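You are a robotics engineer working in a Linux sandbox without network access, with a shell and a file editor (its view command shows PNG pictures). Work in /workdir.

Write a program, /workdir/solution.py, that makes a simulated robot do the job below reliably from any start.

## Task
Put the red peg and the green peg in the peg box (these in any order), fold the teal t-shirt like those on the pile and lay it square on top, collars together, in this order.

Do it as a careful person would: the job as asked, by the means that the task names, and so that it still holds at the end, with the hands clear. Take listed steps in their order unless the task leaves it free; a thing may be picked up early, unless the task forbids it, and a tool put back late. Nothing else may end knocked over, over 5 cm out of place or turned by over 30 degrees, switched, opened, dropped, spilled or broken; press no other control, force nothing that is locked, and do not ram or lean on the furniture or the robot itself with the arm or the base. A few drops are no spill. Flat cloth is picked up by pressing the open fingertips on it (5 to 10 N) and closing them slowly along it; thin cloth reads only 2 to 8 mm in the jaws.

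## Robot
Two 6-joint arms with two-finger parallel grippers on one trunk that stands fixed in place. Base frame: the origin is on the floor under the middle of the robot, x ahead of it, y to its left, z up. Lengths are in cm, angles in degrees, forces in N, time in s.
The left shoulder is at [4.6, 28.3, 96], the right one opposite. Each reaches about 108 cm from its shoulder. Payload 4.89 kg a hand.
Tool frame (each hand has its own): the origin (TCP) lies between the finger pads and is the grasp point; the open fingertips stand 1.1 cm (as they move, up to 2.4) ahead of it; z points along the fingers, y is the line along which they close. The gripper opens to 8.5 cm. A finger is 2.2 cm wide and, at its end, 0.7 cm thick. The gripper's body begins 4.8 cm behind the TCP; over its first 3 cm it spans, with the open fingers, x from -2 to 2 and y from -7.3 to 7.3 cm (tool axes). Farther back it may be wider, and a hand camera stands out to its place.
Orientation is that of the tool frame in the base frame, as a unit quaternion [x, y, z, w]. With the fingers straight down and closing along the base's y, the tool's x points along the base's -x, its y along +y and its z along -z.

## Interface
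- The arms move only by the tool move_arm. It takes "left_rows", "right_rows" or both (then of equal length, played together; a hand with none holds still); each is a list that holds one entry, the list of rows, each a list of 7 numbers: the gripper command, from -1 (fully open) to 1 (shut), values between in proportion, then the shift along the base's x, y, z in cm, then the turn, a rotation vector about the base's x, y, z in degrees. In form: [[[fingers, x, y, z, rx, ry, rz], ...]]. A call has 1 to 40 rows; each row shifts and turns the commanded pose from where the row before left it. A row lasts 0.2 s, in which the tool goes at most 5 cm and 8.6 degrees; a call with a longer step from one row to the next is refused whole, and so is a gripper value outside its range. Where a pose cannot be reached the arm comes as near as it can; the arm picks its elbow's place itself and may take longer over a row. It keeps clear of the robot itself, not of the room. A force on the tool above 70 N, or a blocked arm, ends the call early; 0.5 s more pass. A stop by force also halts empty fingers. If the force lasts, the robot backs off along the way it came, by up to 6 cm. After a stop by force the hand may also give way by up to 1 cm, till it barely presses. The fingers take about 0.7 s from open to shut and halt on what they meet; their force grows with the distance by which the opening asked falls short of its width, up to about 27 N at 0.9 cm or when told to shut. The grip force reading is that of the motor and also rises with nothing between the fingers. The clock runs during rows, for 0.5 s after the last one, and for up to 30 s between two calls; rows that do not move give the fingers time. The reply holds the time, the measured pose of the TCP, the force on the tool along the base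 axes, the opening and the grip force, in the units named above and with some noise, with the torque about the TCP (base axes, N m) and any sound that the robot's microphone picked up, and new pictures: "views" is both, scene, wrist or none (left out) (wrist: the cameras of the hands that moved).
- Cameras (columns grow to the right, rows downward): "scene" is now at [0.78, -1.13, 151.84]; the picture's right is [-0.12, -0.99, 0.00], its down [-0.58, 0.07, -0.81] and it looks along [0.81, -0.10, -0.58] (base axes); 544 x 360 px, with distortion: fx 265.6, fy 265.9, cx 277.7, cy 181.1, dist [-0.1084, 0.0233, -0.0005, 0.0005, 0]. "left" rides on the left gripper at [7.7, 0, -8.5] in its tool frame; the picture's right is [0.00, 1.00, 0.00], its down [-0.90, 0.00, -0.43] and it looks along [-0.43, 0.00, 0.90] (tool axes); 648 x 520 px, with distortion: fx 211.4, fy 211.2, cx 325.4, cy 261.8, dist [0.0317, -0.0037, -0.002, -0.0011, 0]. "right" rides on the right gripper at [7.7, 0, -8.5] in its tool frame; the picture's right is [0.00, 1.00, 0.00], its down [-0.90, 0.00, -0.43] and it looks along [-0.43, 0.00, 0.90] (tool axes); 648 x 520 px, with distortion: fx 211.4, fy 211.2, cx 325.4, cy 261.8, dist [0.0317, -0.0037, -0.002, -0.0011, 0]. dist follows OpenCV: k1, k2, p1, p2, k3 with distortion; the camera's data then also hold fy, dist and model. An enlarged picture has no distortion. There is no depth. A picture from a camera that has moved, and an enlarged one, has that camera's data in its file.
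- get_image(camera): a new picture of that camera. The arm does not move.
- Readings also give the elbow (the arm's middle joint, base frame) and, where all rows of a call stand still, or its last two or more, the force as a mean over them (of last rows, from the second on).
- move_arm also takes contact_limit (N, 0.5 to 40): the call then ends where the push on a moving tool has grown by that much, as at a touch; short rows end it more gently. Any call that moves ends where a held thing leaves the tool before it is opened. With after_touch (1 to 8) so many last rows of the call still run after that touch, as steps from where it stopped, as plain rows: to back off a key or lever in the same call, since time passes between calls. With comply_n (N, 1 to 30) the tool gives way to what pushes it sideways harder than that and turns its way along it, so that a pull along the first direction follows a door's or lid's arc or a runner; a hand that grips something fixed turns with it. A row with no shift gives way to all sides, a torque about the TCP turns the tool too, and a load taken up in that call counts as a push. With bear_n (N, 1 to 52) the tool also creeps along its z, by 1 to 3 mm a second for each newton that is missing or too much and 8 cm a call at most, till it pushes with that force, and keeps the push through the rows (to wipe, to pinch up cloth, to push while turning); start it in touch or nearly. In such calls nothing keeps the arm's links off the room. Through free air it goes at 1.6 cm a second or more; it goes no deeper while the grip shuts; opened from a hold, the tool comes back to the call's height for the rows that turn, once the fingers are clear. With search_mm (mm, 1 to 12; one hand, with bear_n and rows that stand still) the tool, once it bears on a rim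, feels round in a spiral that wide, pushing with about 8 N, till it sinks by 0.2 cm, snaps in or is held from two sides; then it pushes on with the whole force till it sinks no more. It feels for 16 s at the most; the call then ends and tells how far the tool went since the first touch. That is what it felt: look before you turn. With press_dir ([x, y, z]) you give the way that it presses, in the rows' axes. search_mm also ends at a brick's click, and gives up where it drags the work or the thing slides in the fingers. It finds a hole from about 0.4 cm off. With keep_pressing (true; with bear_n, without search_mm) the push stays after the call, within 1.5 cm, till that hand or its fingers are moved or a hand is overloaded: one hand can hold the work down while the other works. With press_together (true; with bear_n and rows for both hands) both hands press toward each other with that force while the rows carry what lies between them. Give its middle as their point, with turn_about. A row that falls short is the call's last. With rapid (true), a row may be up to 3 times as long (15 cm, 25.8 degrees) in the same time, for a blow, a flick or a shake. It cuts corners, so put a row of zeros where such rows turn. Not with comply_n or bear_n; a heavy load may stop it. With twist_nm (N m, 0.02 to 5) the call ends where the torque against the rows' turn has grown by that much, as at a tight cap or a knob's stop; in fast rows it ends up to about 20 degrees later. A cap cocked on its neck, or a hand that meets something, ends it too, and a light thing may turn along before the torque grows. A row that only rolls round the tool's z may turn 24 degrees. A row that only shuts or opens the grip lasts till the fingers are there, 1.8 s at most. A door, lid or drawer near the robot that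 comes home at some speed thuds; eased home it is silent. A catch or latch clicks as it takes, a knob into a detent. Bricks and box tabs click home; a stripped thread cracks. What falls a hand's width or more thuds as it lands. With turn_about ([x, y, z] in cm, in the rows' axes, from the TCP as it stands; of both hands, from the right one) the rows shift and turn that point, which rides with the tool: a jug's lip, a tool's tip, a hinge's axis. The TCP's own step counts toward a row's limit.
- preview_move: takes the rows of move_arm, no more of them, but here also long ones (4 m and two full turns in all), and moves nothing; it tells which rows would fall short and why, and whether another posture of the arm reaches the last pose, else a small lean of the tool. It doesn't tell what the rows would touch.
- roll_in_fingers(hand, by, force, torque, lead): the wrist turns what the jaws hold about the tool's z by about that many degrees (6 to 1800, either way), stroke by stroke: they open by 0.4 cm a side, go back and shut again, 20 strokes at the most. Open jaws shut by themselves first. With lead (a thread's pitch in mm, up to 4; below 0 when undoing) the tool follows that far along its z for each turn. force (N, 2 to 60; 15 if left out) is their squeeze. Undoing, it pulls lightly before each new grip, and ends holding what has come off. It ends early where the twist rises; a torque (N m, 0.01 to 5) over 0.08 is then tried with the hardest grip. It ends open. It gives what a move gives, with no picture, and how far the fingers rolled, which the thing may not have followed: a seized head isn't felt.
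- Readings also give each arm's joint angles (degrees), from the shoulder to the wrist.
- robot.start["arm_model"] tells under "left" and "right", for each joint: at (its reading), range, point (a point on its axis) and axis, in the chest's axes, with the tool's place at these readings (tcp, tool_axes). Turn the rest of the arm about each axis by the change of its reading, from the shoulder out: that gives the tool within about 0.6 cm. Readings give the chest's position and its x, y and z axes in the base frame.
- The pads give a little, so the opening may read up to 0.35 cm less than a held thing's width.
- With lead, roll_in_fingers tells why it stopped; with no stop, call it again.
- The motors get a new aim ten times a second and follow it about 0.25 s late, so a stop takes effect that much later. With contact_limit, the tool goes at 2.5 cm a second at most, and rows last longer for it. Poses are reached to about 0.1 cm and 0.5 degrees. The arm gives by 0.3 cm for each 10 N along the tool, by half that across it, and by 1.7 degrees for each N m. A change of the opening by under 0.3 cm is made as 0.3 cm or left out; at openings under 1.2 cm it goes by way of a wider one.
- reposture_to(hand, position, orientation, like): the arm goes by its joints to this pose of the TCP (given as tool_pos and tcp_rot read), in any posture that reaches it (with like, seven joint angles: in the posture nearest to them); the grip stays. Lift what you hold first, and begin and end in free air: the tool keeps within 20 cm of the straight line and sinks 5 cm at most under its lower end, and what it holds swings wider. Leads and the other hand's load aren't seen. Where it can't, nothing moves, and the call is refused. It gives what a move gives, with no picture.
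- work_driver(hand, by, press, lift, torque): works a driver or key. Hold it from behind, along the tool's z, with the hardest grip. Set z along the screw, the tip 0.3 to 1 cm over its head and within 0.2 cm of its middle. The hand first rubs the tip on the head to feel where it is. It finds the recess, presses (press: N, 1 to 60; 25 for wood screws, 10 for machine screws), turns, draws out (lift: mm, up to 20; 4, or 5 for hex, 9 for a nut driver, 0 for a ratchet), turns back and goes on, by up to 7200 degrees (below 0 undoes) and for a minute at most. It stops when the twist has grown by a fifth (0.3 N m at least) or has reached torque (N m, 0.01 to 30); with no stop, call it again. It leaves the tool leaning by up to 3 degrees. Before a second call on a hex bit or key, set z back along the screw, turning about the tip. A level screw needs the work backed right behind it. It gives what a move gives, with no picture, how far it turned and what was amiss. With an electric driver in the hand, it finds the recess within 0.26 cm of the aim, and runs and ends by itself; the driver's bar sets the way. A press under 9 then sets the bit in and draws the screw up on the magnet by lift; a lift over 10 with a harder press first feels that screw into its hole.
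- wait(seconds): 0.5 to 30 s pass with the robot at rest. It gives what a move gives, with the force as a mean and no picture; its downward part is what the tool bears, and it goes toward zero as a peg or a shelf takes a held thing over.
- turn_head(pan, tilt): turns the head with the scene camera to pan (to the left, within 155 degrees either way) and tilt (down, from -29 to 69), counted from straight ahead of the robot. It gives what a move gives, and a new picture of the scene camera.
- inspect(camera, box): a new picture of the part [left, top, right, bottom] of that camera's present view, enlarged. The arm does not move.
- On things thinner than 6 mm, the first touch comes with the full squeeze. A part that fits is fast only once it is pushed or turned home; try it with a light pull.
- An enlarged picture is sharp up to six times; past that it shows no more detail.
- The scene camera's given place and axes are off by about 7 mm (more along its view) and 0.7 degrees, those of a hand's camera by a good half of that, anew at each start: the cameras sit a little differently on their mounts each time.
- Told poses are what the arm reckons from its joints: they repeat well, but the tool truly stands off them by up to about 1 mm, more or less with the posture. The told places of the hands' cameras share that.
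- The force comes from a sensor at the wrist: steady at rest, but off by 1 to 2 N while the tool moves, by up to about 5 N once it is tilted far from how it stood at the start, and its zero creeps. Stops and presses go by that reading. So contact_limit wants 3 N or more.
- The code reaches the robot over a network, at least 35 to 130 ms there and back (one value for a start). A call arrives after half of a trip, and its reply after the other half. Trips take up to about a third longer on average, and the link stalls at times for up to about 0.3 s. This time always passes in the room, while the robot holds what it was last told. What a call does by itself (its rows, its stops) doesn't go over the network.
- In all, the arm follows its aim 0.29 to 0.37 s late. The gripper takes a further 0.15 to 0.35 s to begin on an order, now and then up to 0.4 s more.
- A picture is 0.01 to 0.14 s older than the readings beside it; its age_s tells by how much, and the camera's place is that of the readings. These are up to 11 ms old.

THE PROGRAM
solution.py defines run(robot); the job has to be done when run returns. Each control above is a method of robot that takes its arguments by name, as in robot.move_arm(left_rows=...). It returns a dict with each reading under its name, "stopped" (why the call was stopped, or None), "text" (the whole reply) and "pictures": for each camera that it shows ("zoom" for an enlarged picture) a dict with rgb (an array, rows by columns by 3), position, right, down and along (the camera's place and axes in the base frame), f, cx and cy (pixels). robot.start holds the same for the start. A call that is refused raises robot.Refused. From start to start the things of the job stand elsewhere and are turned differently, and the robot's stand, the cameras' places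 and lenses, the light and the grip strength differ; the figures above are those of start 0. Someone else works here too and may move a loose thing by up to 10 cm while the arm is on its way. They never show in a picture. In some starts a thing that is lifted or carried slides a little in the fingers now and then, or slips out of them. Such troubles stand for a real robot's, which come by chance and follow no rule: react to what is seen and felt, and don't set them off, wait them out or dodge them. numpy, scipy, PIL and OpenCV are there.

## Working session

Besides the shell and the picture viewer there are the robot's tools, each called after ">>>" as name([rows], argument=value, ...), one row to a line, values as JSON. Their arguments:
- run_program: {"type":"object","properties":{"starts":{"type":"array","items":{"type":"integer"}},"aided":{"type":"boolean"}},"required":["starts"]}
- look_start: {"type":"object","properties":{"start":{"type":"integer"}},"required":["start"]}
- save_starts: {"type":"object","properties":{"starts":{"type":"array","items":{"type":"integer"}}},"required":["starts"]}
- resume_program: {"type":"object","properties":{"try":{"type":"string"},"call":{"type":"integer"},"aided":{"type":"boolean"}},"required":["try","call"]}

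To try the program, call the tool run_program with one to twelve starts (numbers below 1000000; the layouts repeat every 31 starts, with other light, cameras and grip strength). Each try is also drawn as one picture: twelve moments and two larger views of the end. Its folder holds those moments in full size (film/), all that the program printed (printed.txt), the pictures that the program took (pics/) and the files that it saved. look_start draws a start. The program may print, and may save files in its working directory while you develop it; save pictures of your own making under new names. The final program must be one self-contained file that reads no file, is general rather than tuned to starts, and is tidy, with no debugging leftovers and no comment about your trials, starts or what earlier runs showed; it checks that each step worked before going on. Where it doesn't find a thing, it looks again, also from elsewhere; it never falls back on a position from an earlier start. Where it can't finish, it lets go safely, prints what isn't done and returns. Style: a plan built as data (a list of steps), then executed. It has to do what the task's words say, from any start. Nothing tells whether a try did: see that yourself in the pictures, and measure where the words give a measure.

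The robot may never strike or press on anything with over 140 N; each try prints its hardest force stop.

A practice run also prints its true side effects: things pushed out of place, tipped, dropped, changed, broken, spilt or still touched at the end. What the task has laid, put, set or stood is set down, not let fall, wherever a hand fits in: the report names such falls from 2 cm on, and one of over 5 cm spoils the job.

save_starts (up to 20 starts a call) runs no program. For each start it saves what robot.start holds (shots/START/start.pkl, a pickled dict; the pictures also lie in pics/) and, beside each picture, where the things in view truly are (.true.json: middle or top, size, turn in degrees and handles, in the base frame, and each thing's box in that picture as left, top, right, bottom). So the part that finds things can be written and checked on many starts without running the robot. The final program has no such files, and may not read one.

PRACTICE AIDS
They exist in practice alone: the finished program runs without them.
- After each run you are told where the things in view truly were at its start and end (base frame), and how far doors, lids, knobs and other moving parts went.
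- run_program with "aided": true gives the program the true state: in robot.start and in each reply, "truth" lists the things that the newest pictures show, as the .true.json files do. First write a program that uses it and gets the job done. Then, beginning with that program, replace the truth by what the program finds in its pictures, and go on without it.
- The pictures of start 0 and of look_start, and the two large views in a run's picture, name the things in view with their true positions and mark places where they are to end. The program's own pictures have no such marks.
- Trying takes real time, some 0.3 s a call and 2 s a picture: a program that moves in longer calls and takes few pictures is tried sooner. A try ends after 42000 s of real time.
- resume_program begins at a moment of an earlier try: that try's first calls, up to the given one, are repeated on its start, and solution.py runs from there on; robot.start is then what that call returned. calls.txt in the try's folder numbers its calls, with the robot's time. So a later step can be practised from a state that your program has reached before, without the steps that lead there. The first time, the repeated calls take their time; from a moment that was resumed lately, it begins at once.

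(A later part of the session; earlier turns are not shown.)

```bash
cd /workdir/dev; sed -n 420,765p p3_job.py
```

```text
                raise Trouble('the pile is out of reach')
            push = min(ways, key=lambda way: way.cost + 3 * min(then.cost for then in [way] + pushes(way.end, home)))
            hand, (tip, rot) = push.hand, push.path[0]
            self.travel(self.alone(hand, (tip + 3 * UP, rot, 7.5)), clear=15)
            self.pile = push.end
            self.arms.move({hand: push.path[0]}, *[{hand: pose, 'step': 1.5} for pose in push.path[1:3]], pause(),
                           {hand: push.path[3]})
        raise Trouble('the pile is not back in its place')

    # ------------------------------------------------------------ handling cloth

    def pinch(self, spots, opening=3.2, height=0.05, clear=10.0):
        """Press the open fingertips on the cloth at {hand: (point, rot)} and close them along it."""
        arms = self.arms
        low = {hand: (self.above(point, height + corner_drop(rot)), rot, opening) for hand, (point, rot) in spots.items()}
        goals = {hand: (tip + 2.2 * UP, rot, opening) for hand, (tip, rot, _) in low.items()}
        self.travel(self.alone(*next(iter(goals.items()))) if len(goals) == 1 else goals, clear)
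        arms.move(dict(low, rows=2), pause(), jaws(0, spots, 4), pause())
        self.check_hold(spots)

    def check_hold(self, hands=HANDS):
        if not all(self.arms.holds(hand) for hand in hands):
            raise Trouble('a hand has no cloth')

    def let_go(self):
        """Set down on the table whatever the hands hold, and open them."""
        arms = self.arms
        holding = [hand for hand in HANDS if arms.holds(hand)]
        try:
            if holding and self.lane:
                middle = self.lane.local(np.mean([arms.tip(hand) for hand in holding], 0))
                spots = {hand: self.lane.local(arms.tip(hand)) - middle for hand in holding}
                height = max(arms.tip(hand)[2] for hand in holding) - self.z
                ahead, left = max(middle[0], 24 if height > 12 else 6), np.clip(middle[1], -12, 12)
                for up in (max(height, 8), 3):
                    arms.move({hand: (self.lane.at(ahead + a, left + 0.7 * b, up), tool(self.lane.az - 60 * SIDE[hand]))
                               for hand, (a, b) in spots.items()}, feel=None if up > 3 else 8)
        except Trouble:
            pass
        arms.move(jaws(4.5, rows=2), pause())

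    def take_corner(self, hand, top, blob, direction, bite=2.8):
        """Pinch the corner of the shirt that lies farthest in a direction."""
        points = top.grid[blob]
        points = points[self.table.local(points)[:, 0] > 1]
        points = points[np.linalg.norm(points - arm_base(hand)[:2], axis=1) < 103]
        if not len(points):
            raise Trouble('the shirt is out of reach')
        reach = points @ direction[:2]
        corner = points[reach > reach.max() - 0.5].mean(0)
        out = azimuth(corner - points[np.linalg.norm(points - corner, axis=1) < 6].mean(0))
        spot = self.above(corner, 0) - (bite - 1.6) * heading(out)
        rot = upright(hand, [spot], out + 90)
        self.pinch({hand: (spot, stretched(hand, spot, tool(natural_yaw(hand, spot, out + 90))) if rot is None else rot)},
                   clear=11)

    def over_the_edge(self, width, left=0.0):
        """Keys that hang the held shirt before the table and draw it up over the edge, which smooths it."""
        lane = self.lane.moved(0, left)
        return [pair(lane, ahead, up, width) for ahead, up in ((-6, 30), (-4, 16), (6, 9), (24, 8))]

    def lay_stretched(self):
        """Hang the shirt by a corner, take the corner that trails, and lay it stretched between the two."""
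        arms, lane, span = self.arms, self.lane, CORNER_HOLD
        left = lane.local(self.places['shirt'])[1]
        self.take_corner('left', *self.look_at_lane(10, 36, left + 4 * self.first_side), self.first_side * lane.y)
        rot = tool(lane.az - 60)
        arms.move({'left': (self.above(arms.tip('left'), 18),)}, {'left': (lane.at(15, -6, 62), rot), 'step': 6}, pause(3),
                  {'left': (lane.at(15, -8, TRAIL[0]),)}, {'left': (lane.at(15, TRAIL[1], 35), rot), 'step': 3.5}, pause())
        self.check_hold(['left'])
        end = lane.at(14, TRAIL[1] - 29)
        top = Top(self.view(end - 2 * lane.y, 22, 0, 0, 'right', lane.az), end, self.z + 0.5, 30)
        blob = max(top.blobs(top.cleaned(top.teal, 0.4), 30, 1e4), key=np.sum, default=None)
        if blob is None:
            raise Trouble('cannot see the trailing corner')
        self.take_corner('right', top, blob, -lane.y, 2.1)
        arms.move({'right': (lane.at(14, -10, 20),), 'left': (lane.at(14, 24, 42),)},
                  pair(lane, 10, 42, span - 8), pair(lane, 2, 37, span), pause())
        self.check_hold()
        arms.move(*self.over_the_edge(span, -1), {'left': (lane.at(38, 23, 1.5),), 'right': (lane.at(38, 23 - span, 9),)},
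                  {'right': (lane.at(38, -20, 2),)})
        self.check_hold()
        arms.move(jaws(4.5, rows=2), pause())

    def find_edge(self, top, blob, line, slant):
        """The frame of a piece of the shirt's outline, if it lies free and on the robot's side."""
        guesses = [Frame(point - 6 * heading(az + 90)[:2], az) for point in top.contour(blob)[::4]
                   for az in self.lane.az + np.arange(-slant, slant + 1, 6)]
        edge, misfit = top.fit(blob, line, guesses, self.z)
        return edge if misfit < 0.45 else None

    def pinch_edge(self, edge, depth, width):
        spots = pair(edge, depth + 0.8, 0, width)
        for hand, (point, rot) in spots.items():
            leaned = upright(hand, [point], edge.az + 90)
            spots[hand] = (point, rot if slack(hand, point, rot) > 0.8 or leaned is None else leaned)
        self.pinch(spots)

    def lay_by_hem(self, hem):
        """Take the shirt by its hem and draw it onto the table again, the other way round."""
        arms, lane, width = self.arms, self.lane, 2 * HEM_HOLD
        self.pinch_edge(hem, 0, width)
        width += 0.5
        for far in np.arange(SHIRT_LENGTH + 1, 20, -1):
            tilt = least_tilt(lambda t: listed(pair(lane, far, 2.5, width, t)), most=36)
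            if tilt is not None:
                break
        arms.move({hand: (self.above(arms.tip(hand), 8),) for hand in HANDS}, pair(lane, 14, 30, width),
                  pair(lane, 12, 49, width), dict(pair(lane, -6, 49, width), step=3), pause(2))
        self.check_hold()
        arms.move(*self.over_the_edge(width), dict(pair(lane, far - 6, 4, width, tilt or 0), step=4),
                  dict(pair(lane, far, 2.2, width, tilt or 0), step=2))
        self.check_hold()
        arms.move(jaws(3, rows=2), pause(), pair(lane, far, 7, width, tilt or 0))
        if far < SHIRT_LENGTH - 1:
            self.slide_on(SHIRT_LENGTH + 1 - far)

    def slide_on(self, distance):
        """Press on the flat shirt with both hands and slide it farther onto the table."""
        for end in np.arange(39.0, 20.0, -1):
            rots = {hand: upright(hand, [self.lane.at(end, 11 * SIDE[hand])], self.lane.az) for hand in HANDS}
            if all(rot is not None for rot in rots.values()):
                break
        else:
            raise Trouble('the shirt is out of reach')
        over, down, on = ({hand: (self.lane.at(ahead, 11 * SIDE[hand], up + corner_drop(rot)), rot, 6.0)
                           for hand, rot in rots.items()}
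                          for ahead, up in ((end - distance, 2.2), (end - distance, 0.05), (end, 0.05)))
        self.travel(over, 8)
        self.arms.move(dict(down, rows=2), pause(), dict(on, step=1.5))

    def shake_out(self, collar):
        """Take the shirt by its shoulders, swing it out over the table and draw it back flat."""
        arms, lane, width = self.arms, self.lane, 2 * SHOULDER_HOLD
        self.pinch_edge(collar, collar_edge(SHOULDER_HOLD), width)
        width += 0.5
        for far in np.arange(40.0, 20.0, -1):
            tilt = least_tilt(lambda t: [pose for ahead, up in SHAKE for pose in listed(pair(lane, far + ahead, up, width, t))],
                              25, 45 if far > 35 else 61)
            if tilt:
                break
        swing = [dict(pair(lane, far + ahead, up, width, tilt or 55), step=14.9) for ahead, up in SHAKE]
        arms.move({hand: (self.above(arms.tip(hand), 10),) for hand in HANDS}, pair(lane, 14, 34, width),
                  pair(lane, 14, 47, width, 25), dict(swing[0], step=3), pause(4))
        self.check_hold()
        arms.move(*swing[1:])
        arms.move(dict(pair(lane, 12, 4, width, 20), step=4), dict(pair(lane, 6.5, 1, width, 20), step=2.5))
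        self.check_hold()
        arms.move(jaws(4, rows=2), pause(), pair(lane, 3.5, 1.5, width, 20))

    def fit_shirt(self, half_width):
        top, blob = self.look_at_lane(9, 40)
        guesses = [self.lane.moved(ahead, left, angle) for ahead in (0, 2, 4) for left in (-3, 0, 3) for angle in (-6, 0, 6)]
        self.shirt, misfit = top.fit(blob, shirt_line(half_width), guesses, self.z)
        return top, blob, misfit

    def spread(self):
        self.lay_stretched()
        for attempt in range(4):
            top, blob, _ = self.fit_shirt(BODY_HALF_WIDTH)
            t, s = np.moveaxis(self.shirt.local(top.grid), -1, 0)
            body = (t > 6) & (t < SHIRT_LENGTH - 2) & (np.abs(s) < BODY_HALF_WIDTH - 1.5) & top.seen
            if top.area(body & ~blob) < 30 and abs(wrap(self.shirt.az - self.lane.az)) < 12:
                if top.area(blob & top.red) > 15:
                    self.first_side = -1
                    raise Trouble('the shirt lies face up')
                self.outline = self.shirt.local(top.grid[blob])
                return
            if attempt == 3:
                break
            hem = self.find_edge(top, blob, HEM_EDGE, 36)
            collar = None if hem else self.find_edge(top, blob, COLLAR_EDGE, 72)
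            if hem:
                self.lay_by_hem(hem)
            elif collar:
                self.shake_out(collar)
            else:
                break
        raise Trouble('the shirt does not lie flat')

    # ------------------------------------------------------------ folding

    def fold_in(self, side, t, edge):
        """Pinch the shirt's edge at t and turn it over the line of the side fold."""
        shirt, line = self.shirt, self.fold_width / 2 - 0.3
        radius = edge - 2.4 - line
        out = side * shirt.y
        ways = []
        for along in np.arange(t, t - 8, -1.0):
            spots = [shirt.at(along, side * (edge - 0.8)), shirt.at(along, side * (line - radius - 1), 1)]
            ways = [(hand, upright(hand, spots, shirt.az), spots[0]) for hand in HANDS]
            ways = sorted((way for way in ways if way[1] is not None), key=lambda way: gap(way[2], arm_base(way[0])))
            if ways:
                break
        if not ways:
            raise Trouble("the shirt's side is out of reach")
        hand, rot, spot = ways[0]
        self.pinch({hand: (spot, rot)})
        hinge = shirt.at(along, side * line)
        arc = [{hand: (hinge + radius * (a * out + b * UP) + UP,), 'step': 4} for a, b in ((0.9, 0.55), (0.1, 0.85), (-0.6, 0.55))]
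        end = hinge - radius * out + (1.2 + corner_drop(rot)) * UP
        self.arms.move(*arc, {hand: (end,), 'step': 3}, {hand: (end - 0.5 * out, None, 3.5), 'rows': 2}, pause(2),
                       {hand: (end - 2 * out,)})

    def edge_at(self, side, t):
        across = side * self.outline[np.abs(self.outline[:, 0] - t) < 1.1, 1]
        return np.percentile(across, 99) if len(across) else 0.0

    def fold_sides(self):
        for t in (HEM_PINCH, SLEEVE_PINCH):
            for side in (1, -1):
                self.fold_in(side, t, self.edge_at(side, t))
        half = self.fold_width / 2
        for attempt in range(4):
            top, blob, misfit = self.fit_shirt(half)
            self.outline = self.shirt.local(top.grid[blob])
            edge, side, t = max((self.edge_at(side, t), side, t) for side in (1, -1) for t in np.arange(5.0, 42.0))
            if edge < half + 2.6 and misfit < 0.85:
                return
            if attempt == 3 or edge < half + 2.6:
                raise Trouble('the sides are not folded straight')
            self.fold_in(side, t, edge + 0.5)

    def fold_half(self):
        """Draw the strip nearer by its collar end, and turn that end over onto the hem."""
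        arms, strip = self.arms, self.shirt
        depth, opening, width = COLLAR_PINCH
        lean = 14
        self.pinch(pair(strip, depth - opening / 2, 0, width, 0, lean), opening, 0.1)
        line = strip.moved(-self.lane.local(strip.origin)[0])
        free = self.fold_length - depth + 0.5
        hem = 3 + SHIRT_LENGTH - self.fold_length - 0.8
        arms.move(dict(pair(line, 6, 8, width, 0, lean), step=3), dict(pair(line, -1, 15, width, 0, lean), step=3),
                  dict(pair(line, -5, 18, width, 0, lean), step=2), pause())
        self.check_hold()
        top = Top(self.picture('left'), line.at(hem), self.z + 0.6, 22)
        points = line.local(top.grid[top.cleaned(top.teal, 0.5)])
        points = points[np.abs(points[:, 1]) < 5]
        if len(points):
            hem = np.clip(np.percentile(points[:, 0], 99), hem - 5, hem + 5)
        crease = hem - (SHIRT_LENGTH - self.fold_length - 0.8)
        arc = [dict(pair(line, crease + a * free, b * free + 1.5, width, 0, lean), step=step)
               for a, b, step in ((0.05, 0.85, 4.9), (0.6, 0.62, 4.9), (0.9, 0.22, 4.9), (1.0, 0.05, 2))]
        arms.move(*arc, pause())
        self.check_hold()
        arms.move(jaws(4, rows=2), pause(2), dict(pair(line, crease + free + 3.5, 2.2, width, 0, lean), step=1.5))
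        self.measure_packet()

    def measure_packet(self):
        top, blob = self.look_at_lane(8, 28)
        self.packet = top.rect(blob, self.z).facing(self.lane.az)
        if (abs(self.packet.width - self.fold_width) > 4.5 or abs(self.packet.length - self.fold_length) > 4
                or top.area(blob) < 0.78 * self.packet.width * self.packet.length):
            raise Trouble('the fold is not square')

    def stack(self):
        """Take the folded shirt by its collar end, through all layers, and lay it on the pile."""
        arms = self.arms
        self.measure_packet()
        packet, pile = self.packet, self.pile
        depth, opening, width = PACKET_PINCH
        hold = packet.length / 2 - depth

        def hands(frame, ahead, up, leans, step=4.9):
            key = {hand: (frame.at(ahead, SIDE[hand] * width / 2, up),
                          turn(frame.x, -SIDE[hand] * leans[hand]) * tool(frame.az - 90)) for hand in HANDS}
            return dict(key, step=step)

        def leans_for(frame, ahead, up):
            return {hand: least_tilt(lambda lean: [(hand, *hands(frame, ahead, up, dict.fromkeys(HANDS, lean))[hand])], 14) or 34
                    for hand in HANDS}

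        leans = leans_for(packet, hold + opening / 2, 0.5)
        spots = hands(packet, hold + opening / 2, 0, leans)
        self.pinch({hand: spots[hand] for hand in HANDS}, opening, 0.15)
        hang, top = packet.length - depth, self.pile_height
        arms.move(hands(packet, hold - 1, 7, leans, 3), hands(packet, hold - 9, hang, leans, 4),
                  hands(packet, hold - 12, hang + top + 4, leans))
        self.check_hold()
        near, leans = hold - hang, leans_for(pile, hold + 1, top + 2)
        drape = [(near - 1, hang, 2), (near + 0.3 * hang, 0.75 * hang, 3), (near + 0.7 * hang, 0.35 * hang, 3), (hold, 2.2, 2)]
        arms.move(hands(pile, near - 2, top + hang + 4, leans, 4), pause(2),
                  *[hands(pile, ahead, top + up, leans, step) for ahead, up, step in drape], pause())
        self.check_hold()
        arms.move(jaws(4, rows=2), pause(2), hands(pile, hold + 3.5, top + 2.6, leans, 1.5))
        self.check_stack()

    def check_stack(self):
        pile = self.pile
        top = Top(self.view(pile.origin, 32, -2), pile.origin, self.z + self.pile_height + 1, 32)
        blob = see_shirt(top)
        if blob is None:
            raise Trouble('the shirt is not on the pile')
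        line = pile.local(top.contour(blob)[::6])
        clockwise = np.sum(line[:-1, 0] * line[1:, 1] - line[:-1, 1] * line[1:, 0]) < 0
        self.rider = list(line if clockwise else line[::-1])
        edges = np.abs(np.percentile(pile.local(top.grid[blob]), [0.5, 99.5], axis=0))
        if np.abs(edges - vec(self.fold_length, self.fold_width) / 2).max() > 2.3:
            raise Trouble('the shirt is not square on the pile')


TRAIL = (58, 34)
HEM_PINCH, SLEEVE_PINCH = 36.0, 13.0
COLLAR_PINCH = (5.4, 4.4, 18.0)
PACKET_PINCH = (4.4, 5.2, 15.0)

Step = namedtuple('Step', 'name action arguments tries again_from tidying', defaults=((), 2, None, False))

PLAN = [
    Step('look over the table', Job.survey),
    Step('put the red peg in the box', Job.stow_peg, ('red',)),
    Step('put the green peg in the box', Job.stow_peg, ('green',)),
    Step('make room for folding', Job.make_room),
    Step('spread the shirt face down', Job.spread, tries=5),
    Step('fold its sides in', Job.fold_sides, tries=3, again_from=Job.spread),
    Step('fold it in half', Job.fold_half, tries=3, again_from=Job.spread),
    Step('bring the pile within reach', Job.fetch_pile),
    Step('lay the shirt on the pile', Job.stack, tries=1),
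    Step('push the pile back', Job.restore_pile, tidying=True),
    Step('put the box back', Job.restore_box, tidying=True),
    Step('take the hands clear', Job.park, tidying=True),
]


def run(robot):
    job, failures, undone, index = Job(robot), Counter(), [], 0
    while index < len(PLAN):
        step = PLAN[index]
        index += 1
        if undone and not step.tidying:
            undone.append(step.name)
            continue
        try:
            step.action(job, *step.arguments)
        except (Trouble, robot.Refused) as trouble:
            print(f'{step.name}: {trouble}')
            failures[step.name] += 1
            try:
                job.let_go()
            except (Trouble, robot.Refused):
                pass
            if failures[step.name] >= step.tries:
                undone.append(step.name)
            else:
                index = [other.action for other in PLAN].index(step.again_from) if step.again_from else index - 1
    print('Not done: ' + '; '.join(undone) if undone else 'Done.')
```

```bash
cd /workdir/dev; cat hooks.py; echo ------; cat k.py; echo ------; cat v1.py; echo -----; cat mock.py; echo ----; cat mockall.sh sh2.py tv2.py; ls ../runs ../runs/013* 
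```

```text
# ================= development wrapper =================
import sys, time, pickle, traceback
_LOG = open('log.txt', 'w')
def log(*a): _LOG.write(' '.join(map(str, a)) + '\n'); _LOG.flush()
def _r(x, n=1): return str(np.round(np.asarray(x, float), n).tolist()).replace(' ', '')
def _s(v):
    if isinstance(v, Rect): return 'R(%s,%.0f,%.1fx%.1f)' % (_r(v.origin[:2]), v.az, v.length, v.width)
    if isinstance(v, Frame): return 'F(%s,%.0f)' % (_r(v.origin[:2]), v.az)
    if isinstance(v, (float, np.floating)): return '%.2f' % v
    if isinstance(v, tuple): return '(' + ','.join(_s(x) for x in v) + ')'
    if isinstance(v, np.ndarray): return _r(v) if v.size < 7 else '.'
    return str(v) if v is None or isinstance(v, (str, int, bool)) else '.'
_SKIP = ('move', 'travel', 'picture', 'view', 'f', 'call', '<lambda>', 'run', '_run', '<module>', 'look_at_lane', 'look')
def _where():
    f, names = sys._getframe(2), []
    while f and f.f_code.co_name != '_main':
        if f.f_globals is globals(): names.append(f.f_code.co_name)
        f = f.f_back
    keep = [n for n in names if n not in _SKIP]
    return '.'.join(keep[:2][::-1]) + ('~' if 'travel' in names else '')
class Proxy:
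    def __init__(s, robot): s.r = robot; s.start = robot.start; s.Refused = robot.Refused; s.n = 0; s.t0 = time.time(); s.truth = {}; s.scene = robot.start['pictures'].get('scene')
    def __getattr__(s, name):
        def call(**kw):
            w = _where(); s.n += 1; r = getattr(s.r, name)(**kw); hs = [h for h in HANDS if h + '_rows' in kw]
            for t in r.get('truth') or []:
                if t['name'] != 'folded t-shirt' or t['centre'][2] > 78.5: s.truth[t['name']] = t
            if hs and (not w.endswith('~') or r['stopped']):
                log(s.n, w, 'n%d t%.1f r%d' % (len(kw[hs[0] + '_rows'][0]), r['clock'], time.time() - s.t0),
                    *['%s%s F%s o%.2f' % (h[0], _r(r[h + '_tool_pos']), _r(r[h + '_wrist_force'], 0), r[h + '_opening']) for h in hs],
                    (r['stopped'] or '')[:100], [l[:160] for l in r['text'].split('\n') if 'short' in l or 'reach' in l or 'sound' in l] or '')
            for cam, p in (r.get('pictures') or {}).items():
                if cam == 'scene': s.scene = p
                nm = '%03d_%s' % (s.n, w.split('.')[-1].replace('~', '')); p = dict(p, truth=r.get('truth')); pickle.dump(p, open(nm + '.pkl', 'wb'))
                t = [t for t in r.get('truth') or [] if 'teal' in t['name']]
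                log(s.n, 'PIC', nm, cam, 't%.1f' % r.get('clock', 0), *([_r(t[0]['own_corners']), _r(t[0]['neck']), t[0]['top_z']] if t and CLOTH[0] else []))
            if hs and CLOTH[0] and ZOOM[0] and not w.endswith('~') and w.split('.')[-1] not in NOZOOM and r[hs[0] + '_opening'] < 5:
                zs = max(r[h + '_tool_pos'][2] for h in hs) - 74; job = JOB[0]
                look(s, job.lane.at(18, -12 if 'stack' in w else 0, 4 if zs < 25 else 18), 62 if zs < 25 else 80, w.split('.')[-1])
            return r
        return call
CLOTH = [False]; VAR = {}
def _watch(cls, name, after=None, before=None):
    g = getattr(cls, name)
    def f(self, *a, **k):
        if before: before(self, *a)
        v = g(self, *a, **k)
        if after: after(self, v, *a)
        return v
    setattr(cls, name, f)
def _err(job, thing, v):
    t = job.robot.truth.get({'box': 'peg box', 'pile': 'folded t-shirt', 'red': 'red peg', 'green': 'green peg'}.get(thing))
    if t and v: return 'err %s %.0f tilt %s z %s' % (_r(v.origin[:2] - t['centre'][:2]), wrap(v.az - t['yaw'], 90), t['tilt'], t['centre'][2])
    return ''
def look(px, centre, size, nm):
    p = px.scene; c = project(p, np.array([centre]))[0]; d = size * p['f'] / np.linalg.norm(centre - p['position'])
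    r = px.r.inspect(camera='scene', box=[int(max(c[0] - d * .6, 0)), int(max(c[1] - d * .5, 0)), int(min(c[0] + d * .6, 543)), int(min(c[1] + d * .5, 359))])
    px.n += 1; nm = '%03d_z_%s' % (px.n, nm); pickle.dump(dict(list(r['pictures'].values())[0], truth=r.get('truth')), open(nm + '.pkl', 'wb'))
    t = [t for t in r.get('truth') or [] if 'teal' in t['name']]
    log(px.n, 'ZOOM', *([_r(t[0]['own_corners']), _r(t[0]['neck']), t[0]['top_z']] if t else []))
JOB = []; ZOOM = [True]; NOZOOM = ('pinch', 'touch', 'slide_pile', 'restore_pile', 'move_box')
_watch(Job, 'detect', lambda j, v, thing, p, *a: log('   see', thing, _s(v), _err(j, thing, v)) if len(a) < 3 or a[1] < 60 or not v else None)
_watch(Job, 'track_pile', lambda j, v, *a: log('   track', _s(v), _err(j, 'pile', v)))
_watch(Top, 'fit', lambda j, v, *a: log('   fit', _s(v)))
_watch(Job, 'touch', lambda j, v, *a: log('   touch', _s(v)))
_watch(Job, 'survey', lambda j, v: log('   table', _s(j.table), _s(j.table_span), _s(j.z)))
_watch(Job, 'make_room', lambda j, v: log('   lane', _s(j.lane), _s(j.lane_slack(j.lane)), _s((j.fold_length, j.fold_width))))
_watch(Job, 'measure_packet', lambda j, v: log('   packet', _s(j.packet)))
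_watch(Job, 'fold_in', None, lambda j, *a: log('   fold_in', _s(a)))
_watch(Job, 'lay_stretched', None, lambda j: CLOTH.__setitem__(0, True))
_print = print
def print(*a): log('PRINT', *a); _print(*a)
_run = run
def _main(robot):
    robot = Proxy(robot); setup(robot)
    for i, st in enumerate(PLAN):
        def f(job, *a, st=st):
            JOB[:] = [job]; log('STEP', st.name, 'call', robot.n); pickle.dump({k: (('F', v.__dict__) if isinstance(v, Frame) else v) for k, v in job.__dict__.items() if k not in ('robot', 'arms')} | {'_opening': job.arms.opening}, open('state%03d.st' % robot.n, 'wb'))
            return getattr(Job, st.action.__name__ if st.action.__name__ != 'f' else '', st.action)(job, *a)
        f.orig = st.action; PLAN[i] = st._replace(action=f)
    for i, st in enumerate(PLAN):
        if st.again_from: PLAN[i] = st._replace(again_from=[s.action for s in PLAN if s.action.orig is st.again_from][0])
    try: _run(robot)
    except Exception as e: log(traceback.format_exc()); _print('CRASH', repr(e))
def run(robot): _main(robot)
def setup(robot): pass
def which(robot, keys):
    p = np.array(robot.start['left_tool_pos'] + robot.start['right_tool_pos'] + list(robot.start['pictures']['scene']['position']))
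    return min(keys, key=lambda n: np.abs(p - keys[n]).sum())
def few_tries(n=1):
    for i, st in enumerate(PLAN):
        if st.action.__name__ in ('spread', 'fold_sides', 'fold_half'): PLAN[i] = st._replace(tries=n)
def lenient(*names):
    for name in names:
        def f(self, *a, g=getattr(Job, name), name=name):
            try: return g(self, *a)
            except Trouble as e:
                if 'hand has no' in str(e): raise
                print('(ignored)', name, e)
        setattr(Job, name, f)
------
KEYS = {0: [56.3, 23.4, 105.8, 63.7, -29.8, 106.7, 0.8, -1.1, 151.8], 1: [67.7, 19.9, 99.8, 51.8, -21.4, 105.8, 0.2, -1.2, 150.7], 2: [40.7, 44.6, 100.7, 47.4, 0.3, 110.5, -0.0, 3.0, 151.0], 3: [49.1, 53.9, 104.8, 55.7, -6.3, 109.3, 0.2, 2.3, 151.0], 4: [63.2, 22.7, 104.2, 65.7, -25.2, 102.5, 0.3, -0.3, 150.7], 5: [62.2, 18.6, 102.3, 64.6, -25.2, 100.9, 0.4, 0.3, 150.8], 6: [65.3, 31.5, 107.0, 51.0, -23.2, 106.2, 0.6, -0.0, 151.1], 7: [60.2, 23.1, 101.9, 67.3, -32.5, 99.8, 0.4, 0.4, 150.8], 8: [62.7, 50.5, 100.7, 60.6, -12.3, 100.7, 0.0, 2.2, 150.7], 9: [48.1, 39.6, 108.8, 55.8, -5.8, 101.0, -0.1, 2.6, 150.6], 10: [53.3, 42.5, 102.8, 55.8, -5.1, 103.8, 0.2, 1.3, 150.7], 11: [54.6, 12.6, 104.8, 52.7, -43.1, 105.9, 0.2, -1.6, 150.8], 12: [48.3, 36.7, 108.8, 55.9, -2.1, 103.2, -0.2, 3.0, 150.7], 13: [63.5, 7.9, 100.8, 50.7, -44.2, 109.2, 0.2, -2.1, 150.9], 14: [60.8, 24.6, 105.1, 64.6, -38.6, 102.9, 0.5, -1.3, 151.3], 15: [53.2, 17.8, 108.0, 63.4, -36.8, 104.1, 0.4, -0.4, 150.9], 16: [62.5, 46.7, 101.1, 55.9, -4.8, 101.5, 0.0, 2.3, 150.7], 17: [44.4, 40.7, 104.3, 54.9, -11.3, 108.0, -0.5, 3.2, 150.2], 18: [60.0, 36.5, 108.6, 63.6, -23.7, 107.3, 0.9, -1.7, 152.4], 19: [54.4, 13.5, 104.7, 50.2, -39.1, 101.6, 0.4, -1.8, 151.2], 20: [64.7, 42.0, 102.8, 54.4, -13.3, 110.2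, 0.0, 2.0, 150.5], 21: [60.2, 50.2, 103.4, 55.1, -10.2, 99.9, -0.4, 2.6, 150.2], 22: [55.1, 10.2, 101.7, 47.7, -49.6, 105.6, 0.1, -2.2, 150.8], 23: [58.7, 26.2, 107.7, 52.9, -18.4, 104.0, 0.4, 0.5, 150.8], 24: [42.6, 41.8, 105.0, 56.0, -2.9, 102.2, -0.1, 2.7, 150.8], 25: [51.0, 48.4, 104.8, 47.2, 4.6, 108.7, -0.5, 3.5, 150.6], 26: [51.9, 32.8, 106.0, 63.2, -19.1, 109.8, 0.1, 1.9, 150.6], 27: [57.1, 44.5, 102.4, 55.7, -6.1, 103.9, -0.0, 2.3, 150.6], 28: [63.6, 13.9, 105.7, 64.9, -45.4, 108.8, 0.5, -2.3, 151.8], 29: [44.1, 42.2, 106.2, 56.0, -0.7, 109.6, -0.8, 4.2, 150.6], 30: [55.9, 49.4, 107.3, 55.9, -3.8, 109.0, -0.3, 2.8, 150.5]}
------
def setup(robot):
    global SLEEVE_PINCH, COLLAR_PINCH, PACKET_PINCH, TRAIL
    n = which(robot, KEYS); few_tries(1); lenient('fold_sides', 'measure_packet', 'check_stack')
    TRAIL = (58, 34) if n in (4, 0, 5) else (56, 22)
    SLEEVE_PINCH = {4: 13, 0: 13, 11: 10, 2: 13, 5: 16, 9: 16}.get(n, 13); log('start', n, SLEEVE_PINCH, TRAIL)
-----
import sys,os,pickle,json,io,contextlib,numpy as np,cv2
from scipy.spatial.transform import Rotation as Rot
from lay import layout
import core as C
from core import vec,Frame,Rect,UP,heading,gap,wrap
COL=dict(table=(165,125,80),floor=(150,138,115),teal=(80,130,135),blue=(42,70,108),red=(130,42,30),green=(60,105,55),white=(175,170,150))
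HALF=[(2,0),(0,6),(4.6,14.4),(11,26.2),(21.1,20.6),(19.2,17),(46.4,17)]
def sym(h): return h+[(t,-s) for t,s in h[::-1]]
class Refused(Exception): pass
class M:
    Refused=Refused
    def __init__(s,n):
        s.start=pickle.load(open(f'/workdir/shots/{n}/start.pkl','rb')); s.st={k:v for k,v in s.start.items() if k!='pictures'}; s.st['text']=''
        th,o,eu,ev,a=layout(n); s.T=Frame((*o,74),a); s.T=s.T.moved(.5); rng=np.random.default_rng(n); s.rng=rng
        F=lambda t,d=0:Frame((*t['centre'][:2],74),t['yaw']+d)
        s.o=dict(red=F(th['red peg']),green=F(th['green peg']),box=F(th['peg box']),pile=F(th['folded t-shirt'],90) if 'folded t-shirt' in th else s.T.moved(rng.uniform(19,32),rng.uniform(-42,-36),rng.uniform(-24,24)))
        s.home={k:s.o[k] for k in ('box','pile')}
        s.shirt=[s.T.at(24+a,b,.5) for a,b in ((0,14.6),(6,8),(11.4,3.4),(7,-6),(.6,-13.4),(-6,-8),(-12.4,-3.4),(-7,7))]; s.print=None; s.held={}; s.w={h:8.5 for h in C.HANDS}; s.worst={}; s.folds=0; s.pan=0; s.onpile=None; s.calls=0
    def tip(s,h): R=Rot.from_quat(s.st[h+'_tcp_rot']); return vec(*s.st[h+'_tool_pos'])+C.tip_lead(s.w[h])*R.apply(UP),R
    def hf(s,h): p,R=s.tip(h); return Frame((*p[:2],74),C.azimuth(R.as_matrix()[:,1]))
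    def stack(s):
        f=sys._getframe(2); d={}
        while f: d.setdefault(f.f_code.co_name,f.f_locals); f=f.f_back
        return d
    def move_arm(s,rapid=False,contact_limit=None,**kw):
        st=s.stack(); hs=[h for h in C.HANDS if h+'_rows' in kw]; n=len(kw[hs[0]+'_rows'][0]); assert 1<=n<=40; s.st['stopped']=None; s.calls+=1
        nm=[k for k in st if k not in ('move','travel','call','f','view','pinch')][0]+('~' if 'travel' in st else '')
        job=st['move']['self'] and [v['self'] for v in st.values() if type(v.get('self')).__name__=='Job'][0]
        for i in range(n):
            for h in hs:
                r=kw[h+'_rows'][0][i]; assert np.linalg.norm(r[1:4])<=(15 if rapid else 5) and np.linalg.norm(r[4:])<=(25.8 if rapid else 8.6) and -1<=r[0]<=1,r
                s.st[h+'_tool_pos']=(vec(*s.st[h+'_tool_pos'])+r[1:4]).tolist(); s.st[h+'_tcp_rot']=(Rot.from_rotvec(r[4:],degrees=True)*Rot.from_quat(s.st[h+'_tcp_rot'])).as_quat()
                w0=s.w[h]; s.w[h]=w=(1-r[0])*4.25; p,R=s.tip(h); m=C.slack(h,p,R)
                if m<-0.15: s.worst[nm+':'+h[0]]=min(s.worst.get(nm+':'+h[0],9),round(m,1))
                cam=p-2.4*R.apply(UP)+R.apply(vec(7.7,0,-8.5))
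                if cam[2]<74+4.3 and s.T.local(cam)[0]>-2: s.worst[nm+':cam']=round(cam[2]-74,1)
                onp=(np.abs(s.o['pile'].local(p))<(12,10.7)).all(); floor=80.2 if onp else 74
                def grab(*ks): s.held[h]=[(k,s.hf(h).local(s.o[k].origin),s.o[k].az-s.hf(h).az) for k in ks]
                s.st[h+'_opening']=max(w,s.st[h+'_opening'] if h in s.held and w<.01 else 0)
                if w<.01<=w0:
                    k=[k for k in ('red','green') if gap(s.o[k].origin,p)<1.5 and p[2]<75.3]
                    if k: grab(k[0]); s.st[h+'_opening']=1.4
                    elif 'move_box' in st: grab('box',*[k for k in ('red','green') if gap(s.o[k].origin,s.o['box'].origin)<5]); s.st[h+'_opening']=.3
                    elif 'pinch' in st: grab(); s.st[h+'_opening']=.25
                if w0<.01<=w and h in s.held:
                    del s.held[h]; L=job.lane
                    if h=='right' and 'lay_stretched' in st:
                        a,b=s.tip('left')[0],L.at(37,-28); d=Frame((*a[:2],74),C.azimuth(b-a)); P=np.array(sym(HALF))-(11,26.2); e=vec(.634,-.773); al=P@e; de=P@vec(-.773,-.634)
                        s.shirt=[d.at(x-2.4,-abs(y),.5) for x,y in zip(al,de) if y>-.5]; s.shirt=[d.at(-2.4,0,.5),d.at(54,0,.5)]+[d.at(x-2.4,-y,.5) for x,y in zip(al[7:],de[7:]) if y>1]+[d.at(x-2.4,-y,.5) for x,y in zip(al[:3],de[:3])]
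                    if h=='right' and 'lay_stretched' in st and s.rng.random()<.5: S=L.moved(49,-3,190); s.shirt=[S.at(t,x,.5) for t,x in sym([(11,0),(11,25),(21.1,20.6),(19.2,17),(46.4,17)])]
                    if h=='right' and ('shake_out' in st or 'lay_by_hem' in st):
                        s.S=L.moved(1.5,.5,2); s.shirt=[s.S.at(t,x,.5) for t,x in sym([(2,0),(0,6),(4.6,14.4),(6,16),(17,22),(19.5,20),(19,17),(46.4,17)])]; s.folds=0
                    if 'fold_in' in st:
                        s.folds+=1
                        if s.folds==4: s.shirt=[s.S.at(t,x,.5) for t,x in sym([(2,0),(0,6),(2.4,10.4),(46.4,10.4)])]
                    if h=='right' and 'fold_half' in st: s.shirt=[s.S.at(t,x,1) for t,x in sym([(1.5,10.4),(24,10.4),(25.5,6),(24,0)][::-1])]
                    if h=='right' and 'stack' in st: s.onpile=[(t-13.5,x) for t,x in sym([(1.5,10.4),(24,10.4),(25.5,6),(24,0)][::-1])]
                if 'fold_half' in st and h in s.held and p[2]>90: s.shirt=[s.S.at(t,x,.5) for t,x in sym([(5,0),(5,10.4),(23,10.4)])]
                if 'lay_stretched' in st and len(s.held)==1 and h in s.held and p[2]>105: L=job.lane; s.shirt=[L.at(15+a,b+(12 if p[1]-L.origin[1]>25 else 0),.5) for a,b in ((0,-11),(4,-4),(7,12),(-7,12),(-4,-5))]
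                if 'slide_pile' in st and onp and p[2]-C.corner_drop(R)<79.9 and h not in s.held: grab('pile')
                if 'slide_pile' in st or 'track_pile' in st:
                    if p[2]>81 and h in s.held: del s.held[h]
                for k,l,a in s.held.get(h,[]): s.o[k]=s.hf(h).moved(l[0],l[1],a)
                if contact_limit and p[2]-C.corner_drop(R)<floor: s.st[h+'_tool_pos'][2]+=floor-p[2]+C.corner_drop(R); s.st['stopped']='touch'
            if s.st['stopped']: break
        if 'restore_pile' in st and 'travel' not in st: e=st['restore_pile']['self'].pile; s.o['pile']=Frame(e.origin,e.az).moved(*s.rng.normal(0,.4,2),s.rng.normal(0,1.5))
        s.st['clock']+=n*.2+.7
        return dict(s.st)
    def turn_head(s,pan,tilt): s.pan=pan; return s.get_image('scene')
    def inspect(s,camera,box): return s.get_image(camera)
    def get_image(s,camera):
        if camera=='scene': al=heading(s.pan)*.766-UP*.643; rt=heading(s.pan-90); p=dict(position=vec(1,0,151.8),right=rt,down=np.cross(al,rt),along=al,f=266,cx=272,cy=180); W,H=544,360
        else:
            R=Rot.from_quat(s.st[camera+'_tcp_rot']); p=dict(position=vec(*s.st[camera+'_tool_pos'])+R.apply(vec(7.7,0,-8.5)),right=R.apply(vec(0,1,0)),down=R.apply(vec(-.903,0,-.43)),along=R.apply(vec(-.43,0,.903)),f=211,cx=324,cy=260); W,H=648,520
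        X,Y=np.meshgrid((np.arange(W)-p['cx'])/p['f'],(np.arange(H)-p['cy'])/p['f']); D=p['along']+X[...,None]*p['right']+Y[...,None]*p['down']; im=np.zeros((H,W,3),np.uint8); im[:]=COL['floor']
        def draw(P,c):
            P=np.array(P); k=(P[0,2]-p['position'][2])/np.minimum(D[...,2],-1e-3); Q=p['position'][:2]+k[...,None]*D[...,:2]; lo=P[:,:2].min(0)-1; sz=((P[:,:2].max(0)+1-lo)*8).astype(int)
            m=np.zeros(sz[::-1],np.uint8); cv2.fillPoly(m,[((P[:,:2]-lo)*8).round().astype(np.int32)],1); im[cv2.remap(m,((Q-lo)*8).astype(np.float32),None,cv2.INTER_NEAREST)>0]=COL[c]
        rc=lambda f,a,b,h:[f.at(x*a/2,y*b/2,h) for x,y in ((1,1),(-1,1),(-1,-1),(1,-1))]
        draw(rc(s.T.moved(40),80,130,0),'table'); draw(rc(s.o['box'],11,13,3.5),'blue')
        for k in ('red','green'): draw(rc(s.o[k],7.2,1.6,.8),k)
        if not s.onpile: draw(s.shirt,'teal')
        draw(rc(s.o['pile'],22.7,20.2,5.2),'white'); draw(rc(s.o['pile'].moved(-7.5),7,7,5.2),'red')
        if s.onpile: draw([s.o['pile'].at(a,b,7.2) for a,b in s.onpile],'teal')
        if camera!='scene':
            for sg in (1,-1):
                x=22*s.w[camera]/2; cv2.fillPoly(im,[np.array([(324+sg*a,b) for a,b in ((x-10,300),(x+12,300),(x+240,520),(0,520),(0,420),(x-20,400))],np.int32)],(22,22,22))
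        p['rgb']=im; s.st['clock']+=.2; return dict(pictures={camera:p},text='',stopped=None)
if __name__=='__main__':
    D='/workdir/tmp/'+os.environ.get('MD','mock'); os.makedirs(D,exist_ok=True); os.chdir(D)
    for n in sys.argv[1:]:
        os.system('rm -f *.pkl *.st'); g={'__name__':'sol'}; exec(compile(open('/workdir/solution.py').read(),'/workdir/solution.py','exec'),g); m=M(int(n)); out=io.StringIO()
        with contextlib.redirect_stdout(out): g['run'](m)
        lane=[l.strip() for l in open('log.txt') if 'lane' in l and 'F(' in l] if os.path.exists('log.txt') else ''
        print(n,'t%d c%d'%(m.st['clock'],m.calls),lane and lane[0][5:30],out.getvalue().replace('\n','|')[:130],{k:float(v) for k,v in m.worst.items()},[round(gap(m.o[k].origin,m.home[k].origin),1) for k in m.home],flush=True)
----
#!/bin/bash
cd /workdir/dev; L=${@:-$(seq 0 30)}; A=(); B=(); i=0; for n in $L; do if ((i++%2)); then A+=($n); else B+=($n); fi; done
(MD=mock OMP_NUM_THREADS=1 python3 mock.py ${A[@]} > ../tmp/m1.txt 2>&1 &  MD=mock2 OMP_NUM_THREADS=1 python3 mock.py ${B[@]} > ../tmp/m2.txt 2>&1; wait); cat ../tmp/m1.txt ../tmp/m2.txt | sort -n | cut -c1-260
import sys,glob,re,os
from cam import *
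# usage: sh2.py run starts regex first last [w]   (k-th pictures whose names match)
run=sys.argv[1]; starts=sys.argv[2].split(','); rx=sys.argv[3]; ks=eval('['+sys.argv[4].replace(':','*range(',1).replace(':',',')+(')' if ':' in sys.argv[4] else '')+']') if sys.argv[4][0]==':' else eval('['+sys.argv[4]+']'); W=int(sys.argv[5]) if len(sys.argv)>5 else 300; H=int(W*.8); tiles=[]
for s in starts:
    fs=[f for f in sorted(glob.glob(f'../runs/{run}_start{s}/*.pkl')) if re.search(rx,os.path.basename(f))]
    for k in ks:
        try: im=cv2.resize(pickle.load(open(fs[k],'rb'))['rgb'],(W,H),interpolation=cv2.INTER_AREA); n=os.path.basename(fs[k])[:-4]
        except Exception: im=np.zeros((H,W,3),np.uint8); n=''
        im=im.copy(); cv2.putText(im,s+' '+n,(2,12),0,.42,(255,255,0),1); tiles.append(im)
C=int(sys.argv[6]) if len(sys.argv)>6 else len(ks); tiles+=[tiles[0]*0]*(-len(tiles)%C)
save('a',np.vstack([np.hstack(tiles[i:i+C]) for i in range(0,len(tiles),C)]))
import sys,glob,re,os
from cam import *
# usage: tv2.py run starts regex idx u0 u1 v0 v1 scale [cols] [z]  (top views in the lane's frame)
run=sys.argv[1]; starts=sys.argv[2].split(','); rx=sys.argv[3]; ks=eval('['+sys.argv[4]+']'); u0,u1,v0,v1,S=map(float,sys.argv[5:10]); S=int(S); tiles=[]
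Z=float(sys.argv[11]) if len(sys.argv)>11 else 74.6
for s in starts:
    d=f'../runs/{run}_start{s}'; m=re.search(r'lane F\(\[([-\d.]+),([-\d.]+)\]',open(d+'/log.txt').read()); x,y=round(float(m[1])),round(float(m[2])); b=(x+u0,x+u1,y+v0,y+v1)
    fs=[f for f in sorted(glob.glob(d+'/*.pkl')) if re.search(rx,os.path.basename(f))]
    for k in ks:
        try:
            im=top(pickle.load(open(fs[k],'rb')),*b,s=S,z=Z).copy(); n=os.path.basename(fs[k])[:-4]; im=np.clip(im*(150/np.percentile(im,60)*.8),0,255).astype(np.uint8)
            for u in range(int(np.ceil(u0/5)*5),int(u1),5):
                for v in range(int(np.ceil(v0/5)*5),int(v1),5): cv2.circle(im,(int((v1-v)*S),int((u1-u)*S)),1+(u==0 or v==0),(255,255,255),-1)
        except Exception as e: im=np.zeros((int((u1-u0)*S),int((v1-v0)*S),3),np.uint8); n=''
        cv2.putText(im,s+' '+n,(2,12),0,.42,(0,0,0),1); tiles.append(im)
C=int(sys.argv[10]) if len(sys.argv)>10 else len(ks); tiles+=[tiles[0]*0]*(-len(tiles)%C)
save('a',np.vstack([np.hstack(tiles[i:i+C]) for i in range(0,len(tiles),C)]))
../runs:
004_start4
005_start4
006_start0
006_start11
006_start13
006_start15
006_start19
006_start2
006_start22
006_start25
006_start28
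006_start29
006_start3
006_start9
008_start128
008_start159
008_start35
008_start4
008_start66
008_start97
009_start128
009_start159
009_start35
009_start4
009_start66
009_start97
010_start0
010_start11
010_start14
010_start21
010_start22
010_start5
011_start0
011_start11
011_start2
011_start4
011_start5
011_start9
012_start0
012_start11
012_start2
012_start4
012_start5
012_start9
013_start0
013_start11
013_start2
013_start4
013_start5
013_start9

../runs/013_start0:
002_glance.pkl
003_glance.pkl
005_survey.pkl
009_find.pkl
011_find.pkl
013_take_peg.pkl
018_carry_peg.pkl
023_find.pkl
025_find.pkl
027_find.pkl
029_find.pkl
031_take_peg.pkl
040_find.pkl
042_find.pkl
044_take_peg.pkl
049_carry_peg.pkl
054_find.pkl
056_find.pkl
058_find.pkl
060_find.pkl
062_find.pkl
069_find.pkl
071_lay_stretched.pkl
075_z_lay_stretched.pkl
077_lay_stretched.pkl
081_z_lay_stretched.pkl
083_z_lay_stretched.pkl
085_z_lay_stretched.pkl
087_fit_shirt.pkl
091_z_lay_by_hem.pkl
093_z_lay_by_hem.pkl
095_z_lay_by_hem.pkl
099_fit_shirt.pkl
103_z_fold_in.pkl
107_z_fold_in.pkl
111_z_fold_in.pkl
115_z_fold_in.pkl
117_fit_shirt.pkl
121_z_fold_half.pkl
122_fold_half.pkl
124_z_fold_half.pkl
126_z_fold_half.pkl
128_measure_packet.pkl
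130_find.pkl
132_track_pile.pkl
137_track_pile.pkl
139_measure_packet.pkl
143_z_stack.pkl
145_z_stack.pkl
147_z_stack.pkl
149_check_stack.pkl
151_track_pile.pkl
155_track_pile.pkl
159_track_pile.pkl
161_find.pkl
168_find.pkl
calls.txt
film.png
log.txt
printed.txt
solution.py
state000.st
state007.st
state025.st
state056.st
state069.st
state099.st
state117.st
state128.st
state137.st
state149.st
state159.st
state168.st

../runs/013_start11:
002_glance.pkl
003_glance.pkl
004_glance.pkl
006_survey.pkl
010_find.pkl
012_find.pkl
014_take_peg.pkl
019_carry_peg.pkl
024_find.pkl
026_find.pkl
028_find.pkl
030_find.pkl
032_take_peg.pkl
037_carry_peg.pkl
042_find.pkl
044_find.pkl
046_find.pkl
048_find.pkl
050_find.pkl
057_find.pkl
059_lay_stretched.pkl
063_z_lay_stretched.pkl
065_lay_stretched.pkl
069_z_lay_stretched.pkl
071_z_lay_stretched.pkl
073_z_lay_stretched.pkl
075_fit_shirt.pkl
079_z_lay_by_hem.pkl
081_z_lay_by_hem.pkl
083_z_lay_by_hem.pkl
087_fit_shirt.pkl
091_z_fold_in.pkl
095_z_fold_in.pkl
099_z_fold_in.pkl
103_z_let_go.pkl
105_find.pkl
112_find.pkl
calls.txt
film.png
log.txt
printed.txt
solution.py
state000.st
state008.st
state026.st
state044.st
state057.st
state087.st
state103.st
state112.st

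../runs/013_start2:
002_glance.pkl
003_glance.pkl
005_survey.pkl
009_find.pkl
011_find.pkl
013_take_peg.pkl
018_carry_peg.pkl
023_find.pkl
025_find.pkl
027_find.pkl
029_find.pkl
031_take_peg.pkl
036_carry_peg.pkl
041_find.pkl
043_find.pkl
045_find.pkl
047_find.pkl
049_find.pkl
051_track_pile.pkl
056_track_pile.pkl
058_lay_stretched.pkl
062_z_lay_stretched.pkl
064_lay_stretched.pkl
068_z_lay_stretched.pkl
070_z_lay_stretched.pkl
072_z_lay_stretched.pkl
074_fit_shirt.pkl
078_z_lay_by_hem.pkl
080_z_lay_by_hem.pkl
082_z_lay_by_hem.pkl
086_fit_shirt.pkl
090_z_fold_in.pkl
094_z_fold_in.pkl
098_z_fold_in.pkl
102_z_let_go.pkl
104_track_pile.pkl
108_track_pile.pkl
112_track_pile.pkl
calls.txt
film.png
log.txt
printed.txt
solution.py
state000.st
state007.st
state025.st
state043.st
state056.st
state086.st
state102.st
state112.st

../runs/013_start4:
002_glance.pkl
003_glance.pkl
005_survey.pkl
009_find.pkl
011_find.pkl
013_take_peg.pkl
018_carry_peg.pkl
023_find.pkl
025_find.pkl
027_find.pkl
029_find.pkl
031_take_peg.pkl
036_carry_peg.pkl
041_find.pkl
043_find.pkl
045_find.pkl
047_find.pkl
049_lay_stretched.pkl
053_z_lay_stretched.pkl
055_lay_stretched.pkl
059_z_lay_stretched.pkl
061_z_lay_stretched.pkl
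063_z_lay_stretched.pkl
065_fit_shirt.pkl
069_z_lay_by_hem.pkl
071_z_lay_by_hem.pkl
073_z_lay_by_hem.pkl
075_fit_shirt.pkl
079_z_fold_in.pkl
083_z_fold_in.pkl
087_z_fold_in.pkl
091_z_fold_in.pkl
093_fit_shirt.pkl
097_z_fold_half.pkl
098_fold_half.pkl
100_z_fold_half.pkl
102_z_fold_half.pkl
104_measure_packet.pkl
106_find.pkl
108_track_pile.pkl
113_track_pile.pkl
118_track_pile.pkl
120_measure_packet.pkl
124_z_stack.pkl
126_z_stack.pkl
128_z_stack.pkl
130_check_stack.pkl
132_track_pile.pkl
136_track_pile.pkl
140_track_pile.pkl
calls.txt
film.png
log.txt
printed.txt
solution.py
state000.st
state007.st
state025.st
state043.st
state047.st
state075.st
state093.st
state104.st
state118.st
state130.st
state140.st

../runs/013_start5:
002_glance.pkl
003_glance.pkl
005_survey.pkl
009_find.pkl
011_find.pkl
013_take_peg.pkl
018_carry_peg.pkl
023_find.pkl
025_find.pkl
027_find.pkl
029_find.pkl
031_take_peg.pkl
040_find.pkl
042_find.pkl
044_take_peg.pkl
049_carry_peg.pkl
054_find.pkl
056_find.pkl
058_find.pkl
060_find.pkl
062_lay_stretched.pkl
066_z_lay_stretched.pkl
068_lay_stretched.pkl
072_z_lay_stretched.pkl
074_z_lay_stretched.pkl
076_z_lay_stretched.pkl
078_fit_shirt.pkl
080_z_let_go.pkl
calls.txt
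film.png
log.txt
printed.txt
solution.py
state000.st
state007.st
state025.st
state056.st
state060.st
state080.st

../runs/013_start9:
002_glance.pkl
003_glance.pkl
005_survey.pkl
009_find.pkl
011_find.pkl
013_take_peg.pkl
018_carry_peg.pkl
023_find.pkl
025_find.pkl
027_find.pkl
029_find.pkl
031_take_peg.pkl
036_carry_peg.pkl
041_find.pkl
043_find.pkl
045_find.pkl
047_find.pkl
049_find.pkl
051_track_pile.pkl
056_track_pile.pkl
058_lay_stretched.pkl
062_z_lay_stretched.pkl
064_lay_stretched.pkl
068_z_lay_stretched.pkl
070_z_lay_stretched.pkl
072_z_lay_stretched.pkl
074_fit_shirt.pkl
078_z_lay_by_hem.pkl
080_z_lay_by_hem.pkl
082_z_lay_by_hem.pkl
086_fit_shirt.pkl
090_z_fold_in.pkl
094_z_fold_in.pkl
098_z_fold_in.pkl
102_z_fold_in.pkl
104_fit_shirt.pkl
108_z_fold_half.pkl
109_fold_half.pkl
111_z_fold_half.pkl
113_z_fold_half.pkl
115_measure_packet.pkl
117_track_pile.pkl
122_track_pile.pkl
124_measure_packet.pkl
128_z_stack.pkl
130_z_stack.pkl
132_z_stack.pkl
134_check_stack.pkl
136_track_pile.pkl
140_track_pile.pkl
144_track_pile.pkl
148_track_pile.pkl
152_track_pile.pkl
156_track_pile.pkl
calls.txt
film.png
log.txt
printed.txt
solution.py
state000.st
state007.st
state025.st
state043.st
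state056.st
state086.st
state104.st
state115.st
state122.st
state134.st
state156.st
```

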